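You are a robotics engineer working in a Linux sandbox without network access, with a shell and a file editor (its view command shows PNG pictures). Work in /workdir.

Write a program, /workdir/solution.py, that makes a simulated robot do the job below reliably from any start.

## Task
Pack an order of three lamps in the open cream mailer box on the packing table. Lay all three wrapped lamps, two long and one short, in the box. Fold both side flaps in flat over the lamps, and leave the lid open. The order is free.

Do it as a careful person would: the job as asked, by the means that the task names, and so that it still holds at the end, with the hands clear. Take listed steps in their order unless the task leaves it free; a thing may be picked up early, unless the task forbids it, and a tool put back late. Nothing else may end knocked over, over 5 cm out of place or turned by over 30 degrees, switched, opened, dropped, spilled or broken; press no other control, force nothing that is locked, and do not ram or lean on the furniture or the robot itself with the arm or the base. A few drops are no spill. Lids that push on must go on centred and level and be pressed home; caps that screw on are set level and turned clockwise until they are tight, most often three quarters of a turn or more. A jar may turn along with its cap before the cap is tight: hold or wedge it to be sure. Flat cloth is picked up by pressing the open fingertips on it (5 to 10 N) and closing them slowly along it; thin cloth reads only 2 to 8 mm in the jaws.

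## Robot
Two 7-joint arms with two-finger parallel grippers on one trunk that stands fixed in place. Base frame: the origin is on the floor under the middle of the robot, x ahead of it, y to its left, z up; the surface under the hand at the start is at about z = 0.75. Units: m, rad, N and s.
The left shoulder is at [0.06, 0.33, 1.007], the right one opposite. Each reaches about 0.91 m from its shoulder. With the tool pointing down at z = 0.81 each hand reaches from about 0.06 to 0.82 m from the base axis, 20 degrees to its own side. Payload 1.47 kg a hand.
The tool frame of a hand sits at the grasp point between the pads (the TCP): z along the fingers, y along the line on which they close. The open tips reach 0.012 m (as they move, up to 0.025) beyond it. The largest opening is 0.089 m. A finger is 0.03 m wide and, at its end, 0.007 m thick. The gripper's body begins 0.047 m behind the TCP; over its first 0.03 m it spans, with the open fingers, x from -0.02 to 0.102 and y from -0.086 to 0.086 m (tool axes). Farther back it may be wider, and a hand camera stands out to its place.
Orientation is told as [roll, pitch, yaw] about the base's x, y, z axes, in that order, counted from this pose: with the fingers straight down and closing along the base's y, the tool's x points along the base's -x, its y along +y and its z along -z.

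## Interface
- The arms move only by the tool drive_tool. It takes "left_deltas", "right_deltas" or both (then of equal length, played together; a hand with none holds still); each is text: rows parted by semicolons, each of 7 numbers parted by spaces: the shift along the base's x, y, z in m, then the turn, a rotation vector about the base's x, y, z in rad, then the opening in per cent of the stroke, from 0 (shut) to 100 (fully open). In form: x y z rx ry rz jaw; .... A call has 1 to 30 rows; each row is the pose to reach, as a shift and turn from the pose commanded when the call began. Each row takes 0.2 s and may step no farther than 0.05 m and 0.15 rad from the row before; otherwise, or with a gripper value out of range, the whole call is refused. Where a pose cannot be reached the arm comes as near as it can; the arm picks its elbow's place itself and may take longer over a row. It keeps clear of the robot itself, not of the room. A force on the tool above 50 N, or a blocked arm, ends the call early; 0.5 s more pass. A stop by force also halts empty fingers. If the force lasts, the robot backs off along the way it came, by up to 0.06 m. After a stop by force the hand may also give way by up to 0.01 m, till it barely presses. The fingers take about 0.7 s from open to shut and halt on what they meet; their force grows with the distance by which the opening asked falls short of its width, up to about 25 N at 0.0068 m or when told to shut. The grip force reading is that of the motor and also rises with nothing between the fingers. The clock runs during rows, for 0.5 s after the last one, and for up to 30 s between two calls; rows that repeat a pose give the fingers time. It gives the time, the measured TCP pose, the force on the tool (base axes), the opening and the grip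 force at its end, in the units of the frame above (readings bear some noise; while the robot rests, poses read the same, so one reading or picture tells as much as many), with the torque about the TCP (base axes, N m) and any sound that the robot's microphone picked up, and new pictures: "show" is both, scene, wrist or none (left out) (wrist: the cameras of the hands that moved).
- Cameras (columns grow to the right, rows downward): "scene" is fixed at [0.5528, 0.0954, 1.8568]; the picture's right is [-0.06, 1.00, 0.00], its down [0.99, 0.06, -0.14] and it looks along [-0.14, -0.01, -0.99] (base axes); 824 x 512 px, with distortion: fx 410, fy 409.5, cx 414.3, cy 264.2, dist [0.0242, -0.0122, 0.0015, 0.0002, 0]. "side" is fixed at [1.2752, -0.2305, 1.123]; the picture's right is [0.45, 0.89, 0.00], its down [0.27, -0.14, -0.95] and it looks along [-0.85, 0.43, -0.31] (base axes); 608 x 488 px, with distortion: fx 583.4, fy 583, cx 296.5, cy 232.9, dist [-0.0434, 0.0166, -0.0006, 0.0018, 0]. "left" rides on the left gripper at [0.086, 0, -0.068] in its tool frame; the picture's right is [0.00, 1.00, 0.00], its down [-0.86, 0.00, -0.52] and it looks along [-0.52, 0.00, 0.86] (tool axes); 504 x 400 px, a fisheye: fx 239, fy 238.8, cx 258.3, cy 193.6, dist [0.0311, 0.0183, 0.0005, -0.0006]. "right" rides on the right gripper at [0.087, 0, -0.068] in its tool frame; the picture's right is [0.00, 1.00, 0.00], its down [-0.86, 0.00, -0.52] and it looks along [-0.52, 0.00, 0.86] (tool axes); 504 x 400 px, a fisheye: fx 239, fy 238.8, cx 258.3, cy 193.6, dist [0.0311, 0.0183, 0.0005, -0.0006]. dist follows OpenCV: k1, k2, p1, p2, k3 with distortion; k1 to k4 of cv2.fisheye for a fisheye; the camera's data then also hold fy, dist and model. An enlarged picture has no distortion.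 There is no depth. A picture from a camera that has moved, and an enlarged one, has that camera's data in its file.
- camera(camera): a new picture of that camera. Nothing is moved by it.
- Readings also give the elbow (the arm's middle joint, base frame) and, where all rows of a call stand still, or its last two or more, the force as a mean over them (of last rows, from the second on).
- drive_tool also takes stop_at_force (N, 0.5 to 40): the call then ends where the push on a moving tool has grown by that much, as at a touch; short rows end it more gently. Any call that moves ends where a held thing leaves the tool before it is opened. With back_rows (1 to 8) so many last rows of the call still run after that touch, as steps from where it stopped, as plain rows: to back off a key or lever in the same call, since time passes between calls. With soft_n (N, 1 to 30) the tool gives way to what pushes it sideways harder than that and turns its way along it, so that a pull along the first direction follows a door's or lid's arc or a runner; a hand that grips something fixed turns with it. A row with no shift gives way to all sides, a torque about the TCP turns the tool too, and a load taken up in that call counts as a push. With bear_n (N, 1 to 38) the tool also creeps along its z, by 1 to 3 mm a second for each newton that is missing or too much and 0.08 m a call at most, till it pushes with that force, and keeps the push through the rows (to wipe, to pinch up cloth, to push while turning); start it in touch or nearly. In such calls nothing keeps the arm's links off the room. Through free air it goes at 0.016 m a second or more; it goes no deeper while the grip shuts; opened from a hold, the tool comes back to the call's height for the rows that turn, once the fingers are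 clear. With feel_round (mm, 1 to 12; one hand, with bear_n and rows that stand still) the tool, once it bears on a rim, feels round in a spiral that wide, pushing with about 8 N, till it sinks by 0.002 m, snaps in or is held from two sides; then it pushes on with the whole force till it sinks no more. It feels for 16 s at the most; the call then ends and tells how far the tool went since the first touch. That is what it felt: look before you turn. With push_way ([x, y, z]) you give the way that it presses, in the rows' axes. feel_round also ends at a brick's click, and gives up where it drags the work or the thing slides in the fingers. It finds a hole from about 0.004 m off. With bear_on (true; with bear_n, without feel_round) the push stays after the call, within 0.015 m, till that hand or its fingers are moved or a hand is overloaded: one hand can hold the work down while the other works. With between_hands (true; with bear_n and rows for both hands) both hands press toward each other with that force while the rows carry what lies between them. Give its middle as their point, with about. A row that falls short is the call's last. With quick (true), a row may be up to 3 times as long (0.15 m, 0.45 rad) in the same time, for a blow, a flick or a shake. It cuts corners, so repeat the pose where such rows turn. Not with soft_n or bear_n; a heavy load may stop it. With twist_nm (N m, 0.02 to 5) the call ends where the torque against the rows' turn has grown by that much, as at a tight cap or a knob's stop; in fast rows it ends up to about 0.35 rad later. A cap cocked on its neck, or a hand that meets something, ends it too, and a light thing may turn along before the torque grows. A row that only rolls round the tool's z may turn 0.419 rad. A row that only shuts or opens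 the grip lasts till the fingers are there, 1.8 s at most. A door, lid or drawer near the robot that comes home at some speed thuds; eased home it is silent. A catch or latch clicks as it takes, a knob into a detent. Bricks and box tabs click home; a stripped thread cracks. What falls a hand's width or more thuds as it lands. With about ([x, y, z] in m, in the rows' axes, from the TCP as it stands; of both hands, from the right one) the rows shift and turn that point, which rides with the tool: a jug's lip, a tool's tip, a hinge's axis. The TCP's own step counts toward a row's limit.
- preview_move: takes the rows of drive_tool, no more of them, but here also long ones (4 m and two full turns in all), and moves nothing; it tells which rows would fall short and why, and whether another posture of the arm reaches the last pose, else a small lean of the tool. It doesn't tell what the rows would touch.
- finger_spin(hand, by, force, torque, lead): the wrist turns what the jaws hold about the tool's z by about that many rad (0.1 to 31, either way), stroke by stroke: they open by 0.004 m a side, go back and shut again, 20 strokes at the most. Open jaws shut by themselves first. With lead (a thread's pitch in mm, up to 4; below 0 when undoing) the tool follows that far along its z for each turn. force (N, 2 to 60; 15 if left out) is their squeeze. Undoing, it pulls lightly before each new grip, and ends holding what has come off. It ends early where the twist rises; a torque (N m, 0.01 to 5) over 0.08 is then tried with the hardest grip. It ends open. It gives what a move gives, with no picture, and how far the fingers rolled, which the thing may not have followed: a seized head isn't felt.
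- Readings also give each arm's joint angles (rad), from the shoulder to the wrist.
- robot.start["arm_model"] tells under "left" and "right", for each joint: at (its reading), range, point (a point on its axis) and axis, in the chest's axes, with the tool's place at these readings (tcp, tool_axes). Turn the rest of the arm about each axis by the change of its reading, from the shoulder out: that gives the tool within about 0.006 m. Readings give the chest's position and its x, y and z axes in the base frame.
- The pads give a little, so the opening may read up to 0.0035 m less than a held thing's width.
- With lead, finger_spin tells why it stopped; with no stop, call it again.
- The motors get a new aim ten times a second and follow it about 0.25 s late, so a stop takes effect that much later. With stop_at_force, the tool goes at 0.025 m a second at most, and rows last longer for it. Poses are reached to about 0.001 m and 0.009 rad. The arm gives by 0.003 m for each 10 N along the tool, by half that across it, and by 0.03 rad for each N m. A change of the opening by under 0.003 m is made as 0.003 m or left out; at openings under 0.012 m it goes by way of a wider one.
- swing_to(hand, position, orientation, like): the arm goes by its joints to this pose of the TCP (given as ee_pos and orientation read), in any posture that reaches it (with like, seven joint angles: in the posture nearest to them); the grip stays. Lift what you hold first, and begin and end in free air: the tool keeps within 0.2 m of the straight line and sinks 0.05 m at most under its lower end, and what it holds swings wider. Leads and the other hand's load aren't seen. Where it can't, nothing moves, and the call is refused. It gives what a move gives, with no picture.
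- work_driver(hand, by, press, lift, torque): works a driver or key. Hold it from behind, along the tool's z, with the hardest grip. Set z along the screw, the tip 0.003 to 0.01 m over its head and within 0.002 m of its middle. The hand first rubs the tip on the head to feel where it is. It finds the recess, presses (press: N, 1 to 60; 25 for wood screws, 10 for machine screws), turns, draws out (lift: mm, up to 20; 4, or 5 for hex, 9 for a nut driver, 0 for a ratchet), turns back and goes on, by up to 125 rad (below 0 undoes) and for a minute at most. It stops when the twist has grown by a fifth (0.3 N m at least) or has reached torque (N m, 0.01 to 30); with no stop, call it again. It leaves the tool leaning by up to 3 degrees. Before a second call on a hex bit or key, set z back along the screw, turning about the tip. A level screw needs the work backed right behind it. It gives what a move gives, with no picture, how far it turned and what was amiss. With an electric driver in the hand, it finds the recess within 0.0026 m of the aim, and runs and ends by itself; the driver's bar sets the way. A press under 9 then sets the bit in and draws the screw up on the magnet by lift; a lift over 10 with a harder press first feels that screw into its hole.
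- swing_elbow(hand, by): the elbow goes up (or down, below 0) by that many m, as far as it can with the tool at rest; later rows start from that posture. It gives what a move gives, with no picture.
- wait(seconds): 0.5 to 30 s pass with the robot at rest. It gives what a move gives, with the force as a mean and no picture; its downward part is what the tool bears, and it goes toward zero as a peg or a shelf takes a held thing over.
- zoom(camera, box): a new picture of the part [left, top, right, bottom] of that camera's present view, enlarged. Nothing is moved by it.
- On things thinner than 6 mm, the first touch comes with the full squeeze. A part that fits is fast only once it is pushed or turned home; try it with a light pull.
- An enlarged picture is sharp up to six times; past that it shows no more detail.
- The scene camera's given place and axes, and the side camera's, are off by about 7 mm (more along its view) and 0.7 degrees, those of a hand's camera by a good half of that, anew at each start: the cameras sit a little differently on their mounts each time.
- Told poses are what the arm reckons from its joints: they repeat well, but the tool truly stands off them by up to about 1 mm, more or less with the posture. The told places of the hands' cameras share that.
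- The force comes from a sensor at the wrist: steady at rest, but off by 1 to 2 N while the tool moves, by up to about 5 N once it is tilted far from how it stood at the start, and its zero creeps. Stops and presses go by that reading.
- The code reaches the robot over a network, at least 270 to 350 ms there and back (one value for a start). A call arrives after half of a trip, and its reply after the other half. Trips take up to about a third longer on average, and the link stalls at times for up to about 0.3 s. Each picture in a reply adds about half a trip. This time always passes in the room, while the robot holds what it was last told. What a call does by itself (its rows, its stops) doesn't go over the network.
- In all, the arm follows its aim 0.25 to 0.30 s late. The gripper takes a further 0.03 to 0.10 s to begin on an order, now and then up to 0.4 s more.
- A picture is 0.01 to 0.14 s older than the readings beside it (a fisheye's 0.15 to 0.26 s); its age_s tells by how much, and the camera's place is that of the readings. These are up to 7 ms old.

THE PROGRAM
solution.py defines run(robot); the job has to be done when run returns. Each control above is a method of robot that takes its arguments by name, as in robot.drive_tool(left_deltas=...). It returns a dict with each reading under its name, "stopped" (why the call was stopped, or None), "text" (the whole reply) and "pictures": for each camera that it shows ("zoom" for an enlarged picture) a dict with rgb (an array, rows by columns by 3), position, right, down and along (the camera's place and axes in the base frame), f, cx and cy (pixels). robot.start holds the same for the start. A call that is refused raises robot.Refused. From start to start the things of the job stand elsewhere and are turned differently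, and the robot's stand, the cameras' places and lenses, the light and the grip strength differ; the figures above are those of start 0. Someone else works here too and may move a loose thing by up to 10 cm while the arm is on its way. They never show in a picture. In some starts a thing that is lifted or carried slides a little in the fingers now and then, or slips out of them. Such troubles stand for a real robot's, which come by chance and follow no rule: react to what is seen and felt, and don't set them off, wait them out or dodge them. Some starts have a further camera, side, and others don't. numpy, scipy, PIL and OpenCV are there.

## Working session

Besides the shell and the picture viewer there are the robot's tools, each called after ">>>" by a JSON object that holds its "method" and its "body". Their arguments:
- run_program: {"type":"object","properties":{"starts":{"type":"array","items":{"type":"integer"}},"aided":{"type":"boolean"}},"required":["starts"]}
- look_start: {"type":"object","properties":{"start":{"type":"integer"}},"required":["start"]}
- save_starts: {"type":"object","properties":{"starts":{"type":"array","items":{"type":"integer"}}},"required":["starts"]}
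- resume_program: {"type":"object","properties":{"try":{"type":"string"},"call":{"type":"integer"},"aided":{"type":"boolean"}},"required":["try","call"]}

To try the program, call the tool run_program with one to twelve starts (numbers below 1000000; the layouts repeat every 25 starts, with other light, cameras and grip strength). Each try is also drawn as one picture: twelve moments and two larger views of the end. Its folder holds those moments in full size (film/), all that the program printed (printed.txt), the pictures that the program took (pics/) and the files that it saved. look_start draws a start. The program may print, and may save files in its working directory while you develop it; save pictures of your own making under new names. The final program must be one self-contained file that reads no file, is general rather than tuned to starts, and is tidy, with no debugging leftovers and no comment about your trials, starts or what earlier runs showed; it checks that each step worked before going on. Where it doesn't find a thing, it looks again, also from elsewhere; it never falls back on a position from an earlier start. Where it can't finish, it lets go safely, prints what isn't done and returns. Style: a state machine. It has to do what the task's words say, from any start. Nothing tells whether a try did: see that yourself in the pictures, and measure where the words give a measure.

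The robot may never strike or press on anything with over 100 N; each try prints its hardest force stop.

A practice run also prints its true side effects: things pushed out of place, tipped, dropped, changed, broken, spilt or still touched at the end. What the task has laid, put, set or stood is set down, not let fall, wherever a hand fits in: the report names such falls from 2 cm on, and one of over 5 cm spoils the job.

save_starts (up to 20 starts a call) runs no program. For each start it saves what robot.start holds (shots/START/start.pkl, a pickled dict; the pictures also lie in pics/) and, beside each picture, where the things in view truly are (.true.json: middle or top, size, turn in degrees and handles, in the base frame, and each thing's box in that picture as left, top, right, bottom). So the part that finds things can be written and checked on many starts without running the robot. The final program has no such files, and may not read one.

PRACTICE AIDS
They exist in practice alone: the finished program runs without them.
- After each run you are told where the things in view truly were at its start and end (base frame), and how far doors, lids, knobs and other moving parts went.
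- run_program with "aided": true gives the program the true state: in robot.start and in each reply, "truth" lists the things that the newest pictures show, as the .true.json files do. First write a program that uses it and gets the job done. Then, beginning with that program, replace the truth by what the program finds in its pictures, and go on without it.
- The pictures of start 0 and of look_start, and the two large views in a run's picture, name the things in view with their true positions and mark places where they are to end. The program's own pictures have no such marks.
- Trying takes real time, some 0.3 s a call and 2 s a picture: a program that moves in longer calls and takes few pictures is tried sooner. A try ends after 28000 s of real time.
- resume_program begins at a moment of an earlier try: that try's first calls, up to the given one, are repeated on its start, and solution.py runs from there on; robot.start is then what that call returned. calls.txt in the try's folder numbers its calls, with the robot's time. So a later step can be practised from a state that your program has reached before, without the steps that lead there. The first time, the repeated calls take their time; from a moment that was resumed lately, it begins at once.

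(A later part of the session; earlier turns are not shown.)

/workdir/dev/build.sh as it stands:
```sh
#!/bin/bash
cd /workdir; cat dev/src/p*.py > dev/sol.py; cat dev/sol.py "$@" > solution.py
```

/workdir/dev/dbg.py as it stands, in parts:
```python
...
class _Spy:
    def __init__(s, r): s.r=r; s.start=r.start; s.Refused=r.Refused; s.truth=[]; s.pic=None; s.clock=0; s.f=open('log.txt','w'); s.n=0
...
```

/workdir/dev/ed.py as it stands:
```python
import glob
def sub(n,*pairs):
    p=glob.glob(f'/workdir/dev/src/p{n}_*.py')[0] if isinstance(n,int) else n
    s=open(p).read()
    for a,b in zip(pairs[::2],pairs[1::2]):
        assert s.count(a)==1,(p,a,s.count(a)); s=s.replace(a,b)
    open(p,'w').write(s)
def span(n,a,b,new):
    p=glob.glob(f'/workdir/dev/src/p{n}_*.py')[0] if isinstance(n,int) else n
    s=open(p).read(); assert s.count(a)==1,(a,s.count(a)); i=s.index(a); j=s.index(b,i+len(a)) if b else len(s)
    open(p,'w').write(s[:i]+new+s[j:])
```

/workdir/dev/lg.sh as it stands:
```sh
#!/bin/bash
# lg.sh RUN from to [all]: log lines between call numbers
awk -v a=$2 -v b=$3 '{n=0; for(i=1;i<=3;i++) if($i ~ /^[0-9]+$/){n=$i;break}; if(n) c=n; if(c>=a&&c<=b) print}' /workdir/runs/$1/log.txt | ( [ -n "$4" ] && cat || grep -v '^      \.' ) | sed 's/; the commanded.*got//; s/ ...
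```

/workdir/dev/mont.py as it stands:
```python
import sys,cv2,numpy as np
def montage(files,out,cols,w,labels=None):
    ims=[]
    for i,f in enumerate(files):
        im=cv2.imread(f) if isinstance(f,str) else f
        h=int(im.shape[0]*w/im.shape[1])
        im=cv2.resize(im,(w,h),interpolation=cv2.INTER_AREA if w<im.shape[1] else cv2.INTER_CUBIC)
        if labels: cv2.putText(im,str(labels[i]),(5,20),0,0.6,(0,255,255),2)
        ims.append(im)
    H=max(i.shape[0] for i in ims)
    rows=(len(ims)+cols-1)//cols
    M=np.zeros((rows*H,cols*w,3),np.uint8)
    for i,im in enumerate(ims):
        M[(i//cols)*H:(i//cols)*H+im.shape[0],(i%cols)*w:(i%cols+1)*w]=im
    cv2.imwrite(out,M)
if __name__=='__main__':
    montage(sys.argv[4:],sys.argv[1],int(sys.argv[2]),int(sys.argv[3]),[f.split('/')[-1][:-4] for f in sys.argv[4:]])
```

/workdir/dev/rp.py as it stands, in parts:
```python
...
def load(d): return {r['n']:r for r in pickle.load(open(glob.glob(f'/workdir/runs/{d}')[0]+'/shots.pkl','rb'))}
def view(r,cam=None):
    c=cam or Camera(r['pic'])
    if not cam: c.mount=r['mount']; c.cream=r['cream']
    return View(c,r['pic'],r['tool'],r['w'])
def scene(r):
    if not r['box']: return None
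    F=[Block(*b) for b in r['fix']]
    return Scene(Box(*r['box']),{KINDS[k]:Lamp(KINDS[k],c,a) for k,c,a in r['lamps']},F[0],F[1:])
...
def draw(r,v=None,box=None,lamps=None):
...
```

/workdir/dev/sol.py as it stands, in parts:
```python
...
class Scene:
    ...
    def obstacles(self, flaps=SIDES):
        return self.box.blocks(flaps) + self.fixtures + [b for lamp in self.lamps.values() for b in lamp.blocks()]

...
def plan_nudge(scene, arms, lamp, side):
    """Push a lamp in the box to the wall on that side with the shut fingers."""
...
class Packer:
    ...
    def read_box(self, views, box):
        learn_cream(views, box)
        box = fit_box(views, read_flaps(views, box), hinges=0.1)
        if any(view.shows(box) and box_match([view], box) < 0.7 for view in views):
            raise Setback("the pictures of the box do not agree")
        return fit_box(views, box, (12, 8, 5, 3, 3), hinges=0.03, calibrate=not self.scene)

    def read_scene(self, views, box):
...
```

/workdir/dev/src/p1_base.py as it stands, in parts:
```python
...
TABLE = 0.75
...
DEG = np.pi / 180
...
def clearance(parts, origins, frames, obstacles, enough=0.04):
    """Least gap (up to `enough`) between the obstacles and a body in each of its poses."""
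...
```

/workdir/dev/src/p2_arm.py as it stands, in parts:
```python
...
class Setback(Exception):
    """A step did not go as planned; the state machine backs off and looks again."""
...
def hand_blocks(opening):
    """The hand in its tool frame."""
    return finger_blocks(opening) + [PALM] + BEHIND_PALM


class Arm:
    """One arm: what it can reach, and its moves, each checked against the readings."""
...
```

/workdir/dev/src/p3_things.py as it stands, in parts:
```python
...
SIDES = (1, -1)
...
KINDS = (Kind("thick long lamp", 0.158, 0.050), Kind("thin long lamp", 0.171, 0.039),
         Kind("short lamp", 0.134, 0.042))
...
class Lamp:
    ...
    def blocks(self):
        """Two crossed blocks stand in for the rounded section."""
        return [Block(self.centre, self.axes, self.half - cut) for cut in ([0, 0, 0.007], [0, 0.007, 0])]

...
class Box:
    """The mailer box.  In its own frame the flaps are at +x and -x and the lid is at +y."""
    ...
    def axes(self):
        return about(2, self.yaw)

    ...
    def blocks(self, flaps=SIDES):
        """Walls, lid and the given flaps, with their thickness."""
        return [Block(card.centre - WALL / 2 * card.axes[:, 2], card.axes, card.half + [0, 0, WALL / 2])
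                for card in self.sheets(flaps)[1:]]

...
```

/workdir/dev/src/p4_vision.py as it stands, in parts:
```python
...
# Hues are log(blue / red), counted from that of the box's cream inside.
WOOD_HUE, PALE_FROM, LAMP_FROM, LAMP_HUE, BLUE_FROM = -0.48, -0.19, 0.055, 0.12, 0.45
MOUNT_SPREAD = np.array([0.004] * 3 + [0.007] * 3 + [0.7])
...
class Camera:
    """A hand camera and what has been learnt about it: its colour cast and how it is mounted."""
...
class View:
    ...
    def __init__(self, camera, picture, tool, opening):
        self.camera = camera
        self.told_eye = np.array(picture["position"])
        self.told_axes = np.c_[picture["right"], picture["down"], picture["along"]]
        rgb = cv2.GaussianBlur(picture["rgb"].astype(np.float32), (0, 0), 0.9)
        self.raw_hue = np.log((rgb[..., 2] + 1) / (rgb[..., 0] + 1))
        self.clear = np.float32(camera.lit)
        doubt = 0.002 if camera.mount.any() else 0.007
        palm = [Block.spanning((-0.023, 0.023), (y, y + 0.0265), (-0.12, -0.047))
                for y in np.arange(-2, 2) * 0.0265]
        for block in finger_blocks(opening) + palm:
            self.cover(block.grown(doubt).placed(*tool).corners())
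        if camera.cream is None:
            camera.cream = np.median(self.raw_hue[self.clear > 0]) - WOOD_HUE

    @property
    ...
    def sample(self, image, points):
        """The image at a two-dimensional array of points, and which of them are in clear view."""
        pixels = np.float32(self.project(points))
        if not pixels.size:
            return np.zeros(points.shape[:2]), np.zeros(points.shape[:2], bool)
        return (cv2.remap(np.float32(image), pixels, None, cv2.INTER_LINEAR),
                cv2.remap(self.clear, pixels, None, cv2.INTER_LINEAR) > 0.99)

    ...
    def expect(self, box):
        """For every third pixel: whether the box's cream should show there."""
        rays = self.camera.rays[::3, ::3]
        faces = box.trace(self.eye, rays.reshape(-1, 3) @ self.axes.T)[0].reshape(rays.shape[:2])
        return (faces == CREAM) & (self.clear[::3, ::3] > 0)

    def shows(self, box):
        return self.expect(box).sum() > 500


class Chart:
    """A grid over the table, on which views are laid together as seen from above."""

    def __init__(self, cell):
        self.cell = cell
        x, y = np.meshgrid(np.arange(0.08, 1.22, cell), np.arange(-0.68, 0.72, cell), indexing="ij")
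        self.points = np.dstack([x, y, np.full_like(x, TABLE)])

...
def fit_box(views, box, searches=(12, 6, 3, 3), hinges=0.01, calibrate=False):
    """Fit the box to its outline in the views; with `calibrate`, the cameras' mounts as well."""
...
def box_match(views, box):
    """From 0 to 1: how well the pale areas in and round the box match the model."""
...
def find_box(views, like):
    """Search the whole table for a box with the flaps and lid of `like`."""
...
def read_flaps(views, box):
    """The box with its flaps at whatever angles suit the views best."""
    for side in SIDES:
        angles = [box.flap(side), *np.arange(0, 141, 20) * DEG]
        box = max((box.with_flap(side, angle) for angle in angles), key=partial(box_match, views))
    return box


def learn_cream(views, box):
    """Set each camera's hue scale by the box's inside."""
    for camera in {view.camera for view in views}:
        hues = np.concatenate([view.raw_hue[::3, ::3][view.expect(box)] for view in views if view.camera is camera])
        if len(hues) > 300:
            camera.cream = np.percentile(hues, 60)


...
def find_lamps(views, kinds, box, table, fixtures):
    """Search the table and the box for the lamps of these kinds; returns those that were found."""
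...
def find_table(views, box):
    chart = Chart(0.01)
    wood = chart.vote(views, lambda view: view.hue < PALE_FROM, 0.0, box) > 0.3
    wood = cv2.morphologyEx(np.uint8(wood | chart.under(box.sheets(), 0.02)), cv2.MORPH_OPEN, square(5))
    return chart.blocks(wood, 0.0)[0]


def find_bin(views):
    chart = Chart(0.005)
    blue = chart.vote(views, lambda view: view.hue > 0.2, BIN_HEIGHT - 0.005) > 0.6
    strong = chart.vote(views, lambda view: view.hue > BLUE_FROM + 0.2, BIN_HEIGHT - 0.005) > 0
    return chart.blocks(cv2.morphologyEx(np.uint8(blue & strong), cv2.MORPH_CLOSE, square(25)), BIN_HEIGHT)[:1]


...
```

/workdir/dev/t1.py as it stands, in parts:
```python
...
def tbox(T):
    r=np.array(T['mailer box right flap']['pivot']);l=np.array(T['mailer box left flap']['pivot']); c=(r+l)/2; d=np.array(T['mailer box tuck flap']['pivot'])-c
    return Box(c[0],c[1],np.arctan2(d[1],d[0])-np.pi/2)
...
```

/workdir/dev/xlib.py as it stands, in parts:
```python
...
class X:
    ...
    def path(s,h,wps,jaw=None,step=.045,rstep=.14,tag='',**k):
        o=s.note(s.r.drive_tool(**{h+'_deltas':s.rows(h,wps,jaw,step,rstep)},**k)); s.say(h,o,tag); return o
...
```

View /workdir/dev/m.png

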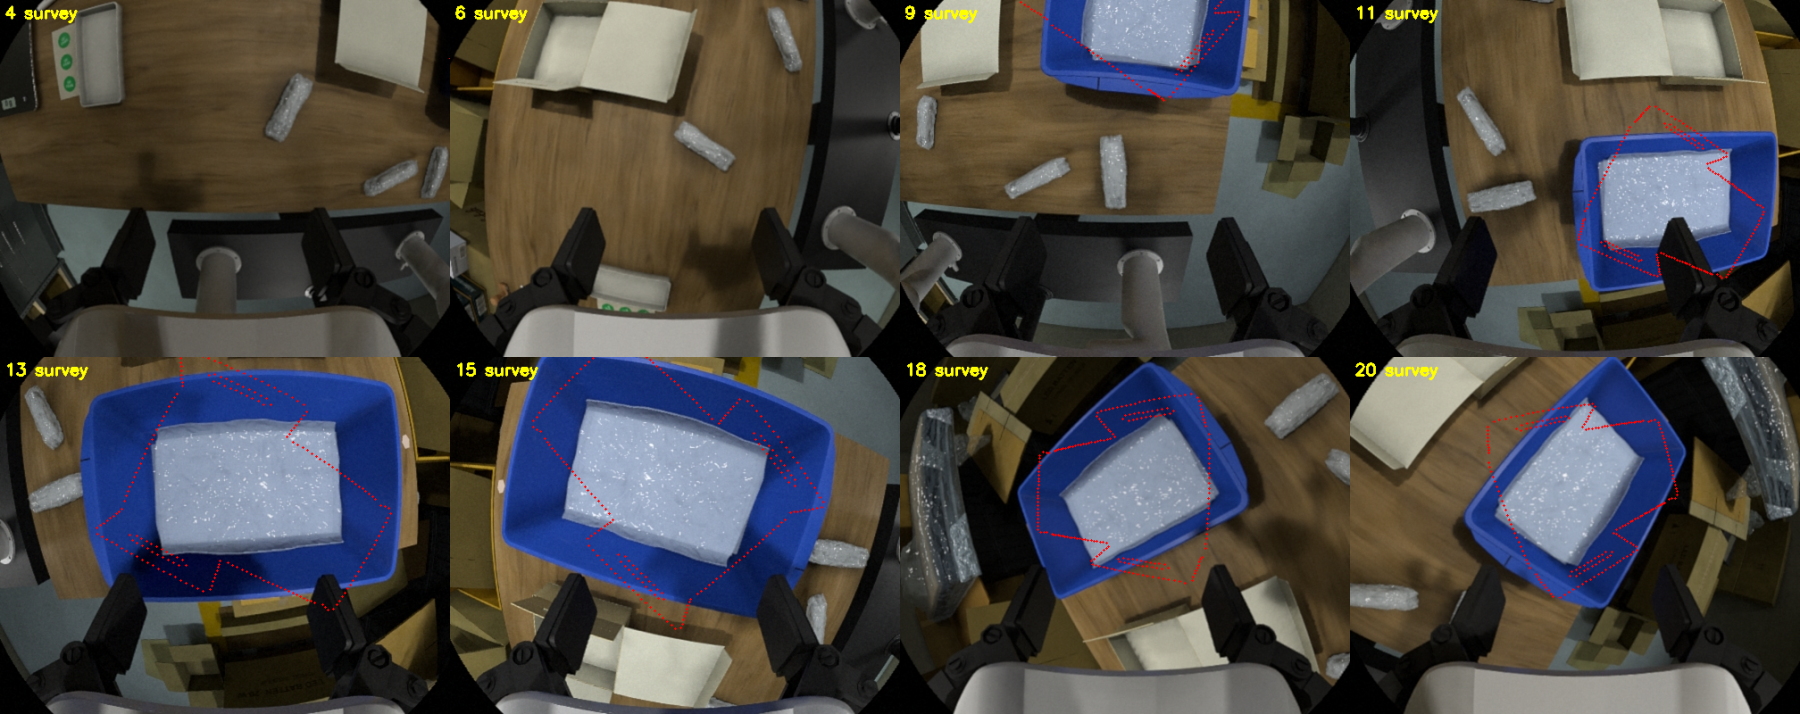

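```bash
cd /workdir && python - <<'E'
import sys; sys.path.insert(0,'dev')
from rp import *
from t1 import tbox
np.set_printoptions(precision=3,suppress=True,linewidth=170)
for s in (1,3,4,5,7,9,10,14):
    S=load(f'015_start{s}'); ns=sorted(S)[:8]
    T={}
    for n in ns: T.update({t['name']:t for t in S[n]['truth'] if 'top' not in t})
    tb=tbox(T)
    for arm in ('left','right'):
        out=[];cr=[];pal=[]
        for n in ns:
            r=S[n]
            if r['arm']!=arm: continue
            v=view(r,Camera(r['pic']))
            x,y=np.meshgrid(np.arange(.3,.85,.01),np.arange(-.42,.42,.01))
            h,seen=v.sample(v.raw_hue,np.dstack([x,y,0*x+TABLE]))
            out.append(np.percentile(h[seen],20))
            e=v.expect(tb); cr.extend(v.raw_hue[::3,::3][e])
            pal.append(np.median(v.raw_hue[370:395,200:300]))
        c=np.percentile(cr,60)
        print(s,arm,round(c,3),np.array(out)-c,'palm',np.array(pal)-c)
E
```

```text
1 left -0.123 [-0.605 -0.577 -0.576 -0.531] palm [0.018 0.08  0.082 0.061]
1 right -0.09 [-0.601 -0.566 -0.54  -0.474] palm [-0.028 -0.432 -0.548 -0.005]
3 left -0.054 [-0.572 -0.575 -0.565 -0.583] palm [-0.174 -0.575 -0.571  0.04 ]
3 right -0.069 [-0.613 -0.569 -0.552 -0.535] palm [0.074 0.062 0.013 0.08 ]
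4 left -0.096 [-0.572 -0.564 -0.566 -0.593] palm [0.014 0.073 0.074 0.032]
4 right -0.067 [-0.579 -0.55  -0.546 -0.558] palm [0.073 0.059 0.018 0.075]
5 left -0.078 [-0.585 -0.554 -0.555 -0.586] palm [0.023 0.081 0.071 0.01 ]
5 right -0.094 [-0.606 -0.582 -0.586 -0.563] palm [0.083 0.061 0.015 0.069]
7 left -0.102 [-0.582 -0.565 -0.535 -0.508] palm [-0.014  0.063  0.087  0.068]
7 right -0.104 [-0.595 -0.561 -0.545 -0.474] palm [-0.034 -0.262 -0.116  0.016]
9 left -0.097 [-0.595 -0.599 -0.582 -0.654] palm [0.033 0.086 0.078 0.033]
9 right -0.141 [-0.606 -0.568 -0.584 -0.575] palm [0.085 0.062 0.016 0.08 ]
10 left -0.04 [-0.567 -0.564 -0.554 -0.594] palm [-0.126 -0.572 -0.595  0.772]
10 right -0.134 [-0.617 -0.588 -0.624 -0.591] palm [0.101 0.061 0.044 0.094]
14 left -0.104 [-0.615 -0.581 -0.565 -0.542] palm [0.008 0.082 0.086 0.058]
14 right -0.096 [-0.601 -0.551 -0.554 -0.524] palm [0.066 0.057 0.07  0.091]
```

```bash
cd /workdir && python - <<'E'
import sys; sys.path.insert(0,'dev')
from ed import *
sub(4,'''            camera.cream = np.median(self.raw_hue[self.clear > 0]) - WOOD_HUE
''','''            hues, seen = self.sample(self.raw_hue, Chart(0.01, (0.30, 0.85), (-0.42, 0.42)).points)
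            camera.cream = np.percentile(hues[seen], 20) - WOOD_HUE
''','= -0.48, -0.19','= -0.59, -0.19',
'''    def __init__(self, cell):
        self.cell = cell
        x, y = np.meshgrid(np.arange(0.08, 1.22, cell), np.arange(-0.68, 0.72, cell), indexing="ij")''',
'''    def __init__(self, cell, x_range=(0.08, 1.22), y_range=(-0.68, 0.72)):
        self.cell = cell
        x, y = np.meshgrid(np.arange(*x_range, cell), np.arange(*y_range, cell), indexing="ij")''')
sub(6,'''        learn_cream(views, box)
        box = fit_box(views, read_flaps(views, box), hinges=0.1)
        if any(view.shows(box) and box_match([view], box) < 0.7 for view in views):
            raise Setback("the pictures of the box do not agree")
''','''        box = fit_box(views, read_flaps(views, box), hinges=0.1)
        if any(view.shows(box) and box_match([view], box) < 0.7 for view in views):
            raise Setback("the pictures of the box do not agree")
        learn_cream(views, box)
''')
E
bash dev/build.sh dev/dbg.py; python - <<'E'
import sys; sys.path.insert(0,'/workdir/dev')
from rp import *
from t1 import tbox
S=load('015_start14'); ns=sorted(S)[:8]; print(ns)
cams={}
vs=[]
for n in ns:
    r=S[n]; c=cams.setdefault(r['arm'],Camera(r['pic'])); vs.append(view(r,c))
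print({k:c.cream for k,c in cams.items()})
b=find_box(vs[:4],Box(0.,0.,0.)); print(b,[round(box_match([v],b),2) for v in vs])
b = fit_box(vs, read_flaps(vs, b), hinges=0.1); learn_cream(vs,b); b=fit_box(vs, b, (12, 8, 5, 3, 3), hinges=0.03, calibrate=True)
table, fixtures = find_table(vs, b), find_bin(vs); print(table,fixtures)
L=find_lamps(vs,KINDS,b,table,fixtures); print([(k.name,l.centre*1000) for k,l in L.items()])
montage([draw(S[n],v,b,L.values()) for n,v in zip(ns,vs)],'/workdir/dev/m.png',4,450)
E
```

```text
[4, 6, 9, 11, 13, 15, 18, 20]
{'left': np.float32(-0.12913132), 'right': np.float32(-0.10673219)}
Box(x=np.float64(0.7629498401970357), y=np.float64(0.06147163008974144), yaw=np.float64(2.235731989141339), flaps=(np.float64(1.9160873521855446), np.float64(1.913215613572332)), lid=np.float64(3.1626474798725686)) [np.float64(0.95), np.float64(0.97), np.float64(0.95), np.float64(0.95), np.float64(0.48), np.float64(0.51), np.float64(0.94), np.float64(0.94)]
Block(centre=array([0.7, 0.1, 0.8]), axes=array([[ 0., -1.,  0.],
       [ 1.,  0.,  0.],
       [ 0.,  0.,  1.]]), half=array([0.6, 0.5, 0. ])) [Block(centre=array([ 0.7, -0.4,  0.8]), axes=array([[ 0.1, -1. ,  0. ],
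       [ 1. ,  0.1,  0. ],
       [ 0. ,  0. ,  1. ]]), half=array([0.1, 0.2, 0.1]))]
[('thick long lamp', array([ 301.9, -375.8,  771. ])), ('thin long lamp', array([323.3, -32.1, 771. ])), ('short lamp', array([304.3, 243.1, 771. ]))]
```

View /workdir/dev/m.png

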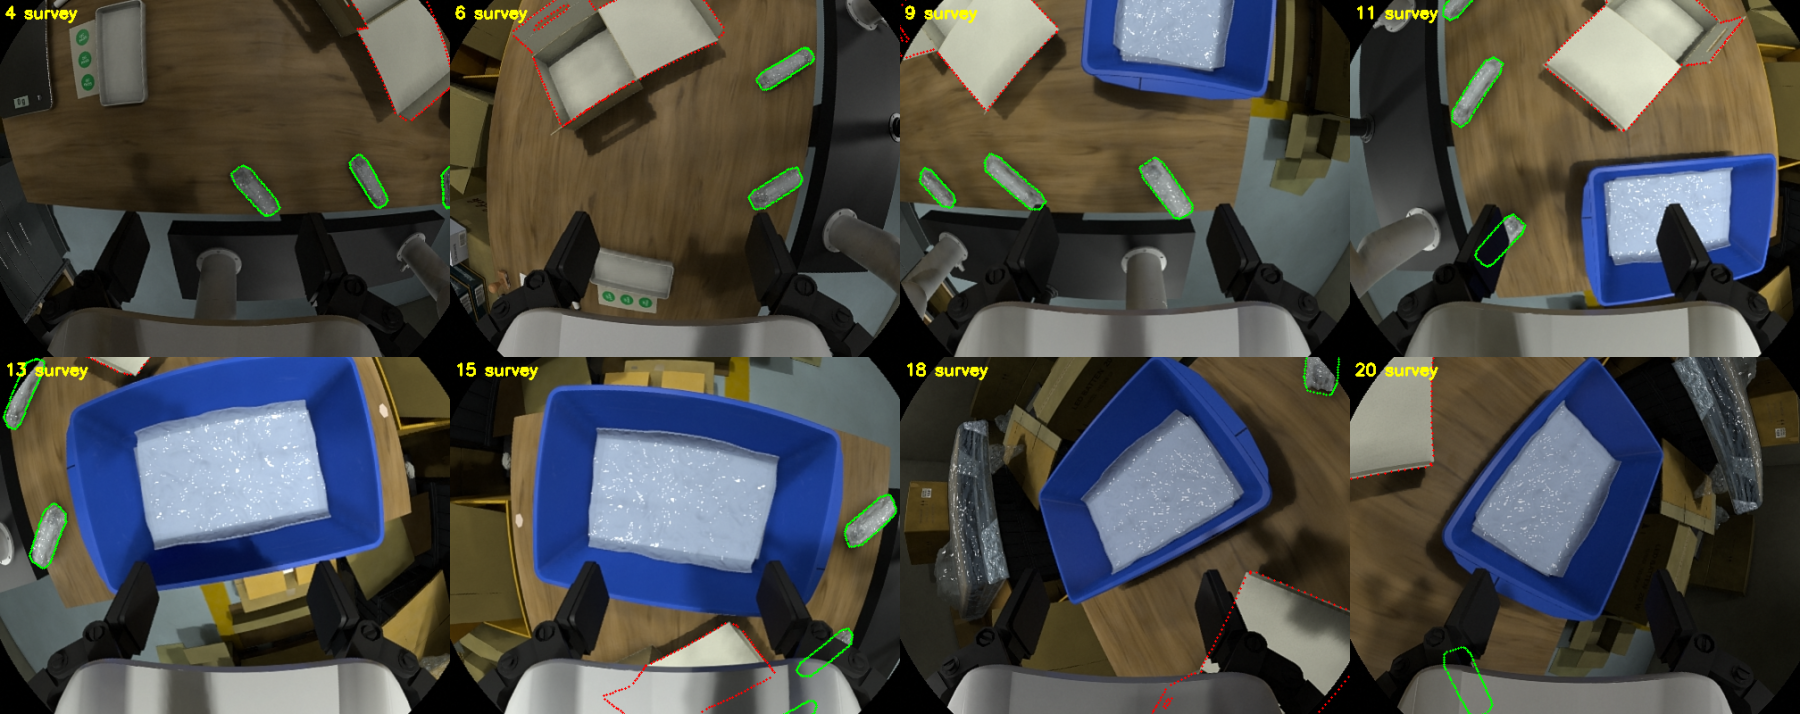

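```bash
cd /workdir && bash dev/lg.sh 015_start4 20 62; bash dev/lg.sh 015_start4 57 61 all | grep '^ \.'; python dev/rp.py 015_start4 3 600 32 50 52 56 59 82 2>&1 | tail -1; python -c "
import sys; sys.path.insert(0,'dev')
from rp import *
print(sorted(load('015_start4'))[:40])"
```

```text
SLIDE 20 t46 None None slid [0. 0. 0.]
 look 22 l z0.250 m0.98 B(0.851,0.096,84.6) f[110.5 109.3 182. ] | box[-1.8 -0.5 -0.2] true 110.0,110.0 thin [1 1 0 1] thick[ 1 -1 0 0] short[-1 0 0 0]
 look 24 l z0.230 m0.95 B(0.852,0.096,84.6) f[110.3 108.5 181.8] | box[-0.9 -0. -0.2] true 110.0,110.0 thin [1 1 0 1] thick[ 1 -1 0 0] short[-1 0 0 0]
 stroke left p19 r20 c0.2 o0.040 [804. 226. 876.8]
 look 32 l z0.250 m0.95 B(0.731,0.114,84.4) f[111. 109. 181.9] | box[-1.1 -1.4 -0.2] true 110.4,110.0 thin [1 1 0 1] thick[ 1 -1 0 0] short[-1 0 0 0]
PICK 32 t84 thin long lamp None slid [-120.7 17.7 -0.3]
 look 34 l z0.250 m0.94 B(0.731,0.114,84.4) f[111. 109. 181.9] | box[-1.1 -1.4 -0.2] true 110.4,110.0 thin [1 1 0 1] thick[ 1 -1 0 0] short[-1 0 0 2]
 look 36 l z0.122 m0.84 B(0.731,0.114,84.4) f[111. 109. 181.9] | box[-1.1 -1.4 -0.2] true 110.4,110.0 thin [1 0 0 1] thick[ 1 -1 0 0] short[-1 0 0 2]
 stroke left p10 r0 c0.4 o0.063 [380.4 11.8 782.4]
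 look 39 l z0.032 m0.00 B(0.731,0.114,84.4) f[111. 109. 181.9] | box[-1.1 -1.4 -0.2] true 110.4,110.0 thin [-1 0 0 1] thick[ 1 -1 0 0] short[-1 0 0 2]
 look 46 l z0.250 m0.96 B(0.731,0.114,84.4) f[111. 109. 181.9] held[-1.2 -0. 12.7 12.1] | box[-1.1 -1.4 -0.2] true 110.4,110.0 thin [-1 0 -1 2] thick[ 1 -1 0 0] short[-1 0 0 2]
LAY 46 t108 thin long lamp None slid [-120.7 17.7 -0.3]
 look 48 l z0.250 m0.97 B(0.730,0.115,84.4) f[112. 110. 182.7] held[ 0.5 1.1 13.5 12.5] | box[-2.8 -0.9 -0.1] true 110.4,110.0 thin [ 0 -1 -1 2]t2 thick[ 1 -1 0 0] short[ 2 -1 0 -2]
 look 50 l z0.127 m0.97 B(0.729,0.116,84.4) f[112. 110.4 182.7] held[ 0.4 1.5 14. 12. ] | box[-3.7 0. -0.1] true 110.4,110.0 thin [ 1 -2 -2 2]t3 thick[ 1 -1 0 0] short[ 2 -1 0 -2]
 stroke left p12 r-0 c0.0 o0.047 [730.6 118.7 787.6]
 ! 53 stopped in row 10 (left hand): F [0.4, -0.1, 0.4]
 look 56 l z0.250 m0.98 B(0.729,0.115,84.5) f[111.6 110.3 183.1] thin [-2 -1 24 -2] | box[-3.6 -0.5 -0. ] true 110.4,110.0 thin [ 2 -1 0 1] thick[ 1 -1 0 0] short[ 1 -1 0 -2]
NUDGE 56 t128 thin long lamp -1 slid [-120.7 17.7 -0.3]
 look 58 l z0.127 m0.97 B(0.729,0.116,84.4) f[111.6 110.7 183.1] thin [ 0 0 24 -1] | box[-4. 0.8 -0.1] true 110.4,110.0 thin [-1 -2 0 2] thick[ 1 -1 0 0] short[ 1 -1 0 -2]
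 stroke left p10 r-10 c5.3 o0.000 [762.4 115.1 786.5]
 ! 60 stopped in row 19 (left hand): F [0.2, -0.3, 0.6]
SETBACK nudge 60 Setback('the left hand met something on its way')
SURVEY 61 t142 thin long lamp -1 slid [-120.7 17.7 -0.3]
 . 57 d t131.6 l [0.6867, 0.119, 0.8771] F [0.1, -0.4, 0.6] w 0.0 22.5 q [ 0.2 0.6 0.2 1.5 0.1 0.8 -1.4]
 . 59 d t133.5 l [0.6865, 0.1225, 0.8772] F [0.4, -0.3, 0.3] w 0.0 22.7 q [ 0.2 0.6 0.2 1.6 0.1 0.8 -1.4]
 . 60 d t138.5 l [0.6868, 0.1228, 0.7874] F [0.2, -0.3, 0.6] w 0.0 23.4 q [ 0.2 0.7 0.1 1.6 0.1 0.6 -1.5]
 . 61 d t141.8 l [0.6439, 0.1365, 0.9994] F [0.2, -0.3, 0.1] w 0.0 22.7 q [ 0.1 0.3 0.2 1.6 0.1 1. -1.4]
KeyError: 52
[4, 6, 9, 11, 13, 15, 18, 20, 22, 24, 32, 34, 36, 39, 44, 46, 48, 50, 56, 58, 63, 65, 68, 70, 72, 74, 77, 79, 81, 83, 88, 90, 93, 95, 97, 99, 102, 104, 106, 108]
```

```bash
cd /workdir && cat dev/t5.py; cat > dev/pl.py <<'E'
"""planner helpers on recorded states"""
from rp import *
class R:
    start=pickle.load(open('/workdir/shots/0/start.pkl','rb'))
def arms(s=0):
    R.start=pickle.load(open(f'/workdir/shots/{s%25}/start.pkl','rb')); return [Arm(R,n) for n in('left','right')]
NAMES=[f'{n}{s}' for n in('pad','rib','knuckle','link','elbow') for s in '+-']+['palm','housing','camera','stalk','flange','load','load']
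def why(sc,point,axes,opening,load=None,k=4):
    body=hand_blocks(opening)+(load.blocks() if load else [])
    on=['wall+x','wall+y','wall-x','wall-y','lid','tuck','flap+','flap-']+['fix']*len(sc.fixtures)+[l.kind.name[:5] for l in sc.lamps.values() for _ in (0,1)]
    g=sorted((round(1e3*float(clearance([b],point,axes,[o])[0]),1),n,m) for b,n in zip(body,NAMES) for o,m in zip(sc.obstacles(),on))
    return g[:k]
E
python - <<'E'
import sys; sys.path.insert(0,'/workdir/dev')
from pl import *
S=load('015_start4'); sc=scene(S[63]); A=arms(4)
l=sc.lamps[KINDS[1]]
for side in SIDES:
    st=plan_nudge(sc,A,l,side); print(side,st.cost,np.arcsin(st.axes[2,:2])/DEG,st.axes[:,0],st.way*1000)
    for p in st.way: print(why(sc,p,st.axes,0.))
E
```

```text
from t2 import *
from truth import things,boxpose
class R: pass
def setup(s):
    r=R(); r.start=pickle.load(open(f'shots/{s}/start.pkl','rb')); T=things(s); arms=[Arm(r,n) for n in('left','right')]
    b=T.get('blue bin') or dict(centre=[.7,-.382,.815],yaw=-96,size=[.261,.395,.13])
    B=Block(np.array(b['centre']),about(2,b['yaw']*DEG),np.array(b['size'])/2)
    return Scene(Box(*boxpose(T)),{tlamp(l).kind:tlamp(l) for l in T['lamps']},Block.spanning((.22,1.1),(-.55,.7),(.75,.75)),[B]),arms
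def d(st):
    if not st: return 'NONE'
    Q=st.axes; return f"{st.arm.name[0]} p{np.degrees(np.arcsin(Q[2,0])):.0f} r{np.degrees(np.arcsin(Q[2,1])):.0f} c{st.cost:.1f}"
if __name__=='__main__':
  for s in map(int,sys.argv[1:]) if sys.argv[1:] else range(25):
    sc,arms=setup(s); t=time.time(); st,way=plan_station(sc,arms); t1=time.time()-t
    s2=sc.with_box(st); t=time.time()
    print(s,(st.shift_from(sc.box)*[100,100,57]).round().astype(int),[l.kind.name[:5] for l in way],'%.1fs'%t1,'|',[d(plan_direct(s2,arms,l)) for l in s2.lamps.values()],'fold',[d(plan_fold(s2,arms,q)) for q in SIDES],
      *(['pinch',[d(plan_pinch(sc,arms,st,q)) for q in SIDES],'home',[bool(plan_fold(sc,arms,q)) for q in SIDES]] if st is not sc.box else []),'%.1fs'%(time.time()-t))
1 5.71721109284273 [  9.8 -10. ] [-0.1 -1.   0.2] [[767.2 114.6 786.5]
 [690.7 122.1 786.5]]
[(3.4, 'knuckle+', 'thin '), (4.6, 'rib+', 'thin '), (9.1, 'link+', 'thin '), (10.3, 'rib+', 'thin ')]
[(-0.8, 'elbow+', 'lid'), (1.7, 'elbow+', 'wall+y'), (3.0, 'rib-', 'thin '), (7.3, 'palm', 'lid')]
-1 5.557230249733368 [  9.8 -10. ] [-0.1 -1.   0.2] [[686.5 122.5 786.5]
 [762.4 115.1 786.5]]
[(-0.6, 'elbow+', 'lid'), (2.4, 'elbow+', 'wall+y'), (6.5, 'link+', 'lid'), (6.9, 'link+', 'wall+y')]
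[(-0.2, 'rib+', 'thin '), (3.4, 'knuckle+', 'thin '), (5.5, 'rib+', 'thin '), (6.3, 'pad+', 'thin ')]
```

```bash
cd /workdir && bash dev/lg.sh 015_start9 97 176 | cut -c1-220; python -c "
import sys; sys.path.insert(0,'dev')
from rp import *
print([n for n in sorted(load('015_start9')) if 95<n<180])"
```

```text
 look 97 l z0.250 m0.98 B(0.748,0.066,-14.2) f[110.6 111.1 182.2] thin [ 4 67 24 -1] short[ -8 -69 24 -1] | box[-0.2 1.2 -0. ] true 110.1,110.8 thin [1 0 0 1] thick[ 1 -1 0 -1] short[ 0 -2 0 1]
PICK 97 t202 thick long lamp -1 slid [-39.9 -18. -0.1]
 look 99 l z0.250 m0.95 B(0.748,0.066,-14.2) f[110.6 111.1 182.2] thin [ 4 67 24 -1] short[ -7 -68 24 -1] | box[-0.2 1.2 -0. ] true 110.1,110.8 thin [1 0 0 1] thick[ 0 -1 0 1] short[ 2 -1 0 1]
 look 101 l z0.124 m0.00 B(0.748,0.066,-14.2) f[110.6 111.1 182.2] thin [ 4 67 24 -1] short[ -7 -68 24 -1] | box[-0.2 1.2 -0. ] true 110.1,110.8 thin [1 0 0 1] thick[0 0 0 0] short[ 2 -1 0 1]
 stroke left p30 r0 c9.7 o0.074 [ 432.1 -183.3 783.6]
 look 104 l z0.034 m0.00 B(0.748,0.066,-14.2) f[110.6 111.1 182.2] thin [ 4 67 24 -1] short[ -7 -68 24 -1] | box[-0.2 1.2 -0. ] true 110.1,110.8 thin [1 0 0 1] thick[0 0 0 0] short[ 2 -1 0 1]
 look 113 l z0.250 m0.95 B(0.748,0.066,-14.2) f[110.6 111.1 182.2] thin [ 4 67 24 -1] short[ -4 -69 24 1] held[20.7 -0.2 28.5 28.6] | box[-0.2 1.2 -0. ] true 110.1,110.8 thin [1 0 0 1] thick[ 2 -1 -1 1] short[ 5 -2 0 3]
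STAGE 113 t227 thick long lamp -1 slid [-39.9 -18. -0.1]
 look 115 l z0.250 m0.95 B(0.748,0.066,-14.2) f[110.6 111.1 182.2] thin [ 5 66 24 -2] short[ 1 -67 24 -1] held[21.6 1.3 29.5 30.1] | box[-0.2 1.2 -0. ] true 110.1,110.8 thin [ 2 -1 0 0] thick[ 2 0 -1 -1]t1 short[10 0 0 1
 look 117 l z0.126 m0.86 B(0.748,0.066,-14.2) f[110.6 111.1 182.2] thin [ 5 66 24 -2] short[ 1 -67 24 -1] held[22.4 1.4 29.9 31. ] | box[-0.2 1.2 -0. ] true 110.1,110.8 thin [ 2 -1 0 0] thick[ 1 1 -2 0] short[10 0 0 1]
 stroke left p31 r0 c-0.6 o0.058 [431.6 -29.4 785.1]
 ! 120 stopped in row 10 (left hand): F [0.0, -0.5, -1.1]
 look 123 l z0.250 m0.95 B(0.748,0.066,-14.2) f[110.6 111.1 182.2] thin [ 5 67 24 -2] short[ 0 -69 24 0] | box[-0.2 1.2 -0. ] true 110.1,110.8 thin [2 0 0 0] thick[0 0 0 0] short[ 8 -2 0 2]
PICK 123 t249 thick long lamp -1 slid [-39.9 -18. -0.1]
 look 125 l z0.250 m0.92 B(0.748,0.066,-14.2) f[110.6 111.1 182.2] thin [ 5 67 24 -2] short[ 1 -68 24 0] | box[-0.2 1.2 -0. ] true 110.1,110.8 thin [2 0 0 0] thick[0 0 0 0] short[ 9 -1 0 1]
 look 127 l z0.121 m0.64 B(0.748,0.066,-14.2) f[110.6 111.1 182.2] thin [ 5 67 24 -2] short[ 1 -68 24 0] | box[-0.2 1.2 -0. ] true 110.1,110.8 thin [2 0 0 0] thick[-1 0 0 0] short[ 9 -1 0 1]
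 stroke left p10 r0 c2.2 o0.074 [451.2 3.5 781.1]
 look 130 l z0.031 m0.00 B(0.748,0.066,-14.2) f[110.6 111.1 182.2] thin [ 5 67 24 -2] short[ 1 -68 24 0] | box[-0.2 1.2 -0. ] true 110.1,110.8 thin [2 0 0 0] thick[-1 0 0 -1] short[ 9 -1 0 1]
 look 138 l z0.250 m0.91 B(0.748,0.066,-14.2) f[110.6 111.1 182.2] thin [ 5 67 24 -2] short[ 1 -68 24 0] held[-0.7 -0.2 10. 10.3] | box[-0.2 1.2 -0. ] true 110.1,110.8 thin [2 0 0 0] thick[-1 0 1 -1] short[10 -1 0 1]
LAY 138 t277 thick long lamp -1 slid [-39.9 -18. -0.1]
 look 140 l z0.250 m0.97 B(0.749,0.065,-13.9) f[110.5 111.2 182.4] thin [ 5 67 24 -2] short[ 1 -68 24 0] held[ 5.1 -0. 6.4 2.9] | box[1. 0.7 0.2] true 110.1,110.8 thin [3 0 0 0] thick[ 4 -1 5 -1]t1 short[11 -1 0 2]
 look 142 l z0.250 m0.99 B(0.748,0.066,-14.0) f[110.5 111. 182.3] thin [ 3 67 24 -2] short[ 1 -68 24 0] held[-0.3 0.3 8.1 10.4] | box[0. 1.2 0.1] true 110.1,110.8 thin [1 0 0 0] thick[-2 -1 3 -3]t14 short[10 -1 0 1]
 look 144 l z0.250 m0.97 B(0.749,0.065,-13.8) f[110.5 111. 182.4] thin [ 3 67 24 -2] short[ 1 -68 24 0] held[4. 0.1 5.6 3. ] | box[1. 0.8 0.3] true 110.1,110.8 thin [1 0 0 0] thick[ 3 -1 6 -1]t1 short[11 -1 0 2]
 look 146 l z0.250 m0.99 B(0.748,0.065,-14.1) f[110.5 111. 182.4] thin [ 4 67 24 -2] short[ 1 -68 24 0] held[ 0.6 0.5 7.2 12.2] | box[0.1 0.6 0.1] true 110.1,110.8 thin [1 0 0 0] thick[-2 -1 4 -3]t14 short[10 -2 0 1]
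 look 148 l z0.250 m0.98 B(0.749,0.065,-13.8) f[110.5 111. 182.5] thin [ 4 67 24 -2] short[ 1 -68 24 0] held[4. 0.2 5.1 3.4] | box[1.2 0.5 0.4] true 110.1,110.8 thin [2 0 0 0] thick[ 3 -1 6 -1]t2 short[12 -1 0 2]
 look 150 l z0.250 m0.99 B(0.748,0.066,-14.0) f[110.5 111. 182.4] thin [ 3 67 24 -2] short[ 1 -68 24 0] held[ 0.3 0.5 7.2 11.8] | box[0.2 1.3 0.2] true 110.1,110.8 thin [1 0 0 0] thick[-1 -1 3 -3]t14 short[10 -1 0 1]
 look 152 l z0.250 m0.98 B(0.749,0.065,-13.9) f[110.7 111.1 182.5] thin [ 3 67 24 -2] short[ 1 -68 24 0] held[4. 1. 5. 3.3] | box[0.8 0.3 0.3] true 110.1,110.8 thin [1 0 0 0] thick[ 4 -1 6 -1]t2 short[11 -2 0 2]
SETBACK lay 152 Setback('the plan keeps changing')
SURVEY 152 t293 thick long lamp -1 slid [-39.9 -18. -0.1]
 surveyed B(0.749,0.066,-13.9) f[110.8 111.7 182.1] thin [ 2 68 24 -2] short[-11 -69 24 -1] held[-1.9 0.9 10.8 11.2] | box[1.4 1.9 0.3] true 110.1,110.8 thin [ 0 -2 0 0] thick[-3 -1 0 -1]t25 short[0 1 0 1] fix [array([ 6
LAY 170 t329 thick long lamp -1 slid [-39.9 -18. -0.1]
 look 172 l z0.250 m0.98 B(0.749,0.065,-13.9) f[110.8 111.8 182.4] thin [ 2 68 24 -2] short[-11 -69 24 -1] held[3.9 0.4 6.9 2.9] | box[0.9 0.8 0.3] true 110.1,110.8 thin [ 0 -1 0 0] thick[ 3 -1 5 0]t1 short[0 2 0 1]
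SETBACK lay 172 Setback('there is no safe way to do this')
SURVEY 172 t340 thick long lamp -1 slid [-39.9 -18. -0.1]
[97, 99, 101, 104, 111, 113, 115, 117, 123, 125, 127, 130, 136, 138, 140, 142, 144, 146, 148, 150, 152, 154, 156, 159, 161, 163, 165, 168, 170, 172, 174, 176, 179]
```

```bash
cd /workdir && python dev/rp.py 015_start9 3 600 115 117 138 140 142 144
```

```text
(no output)
```

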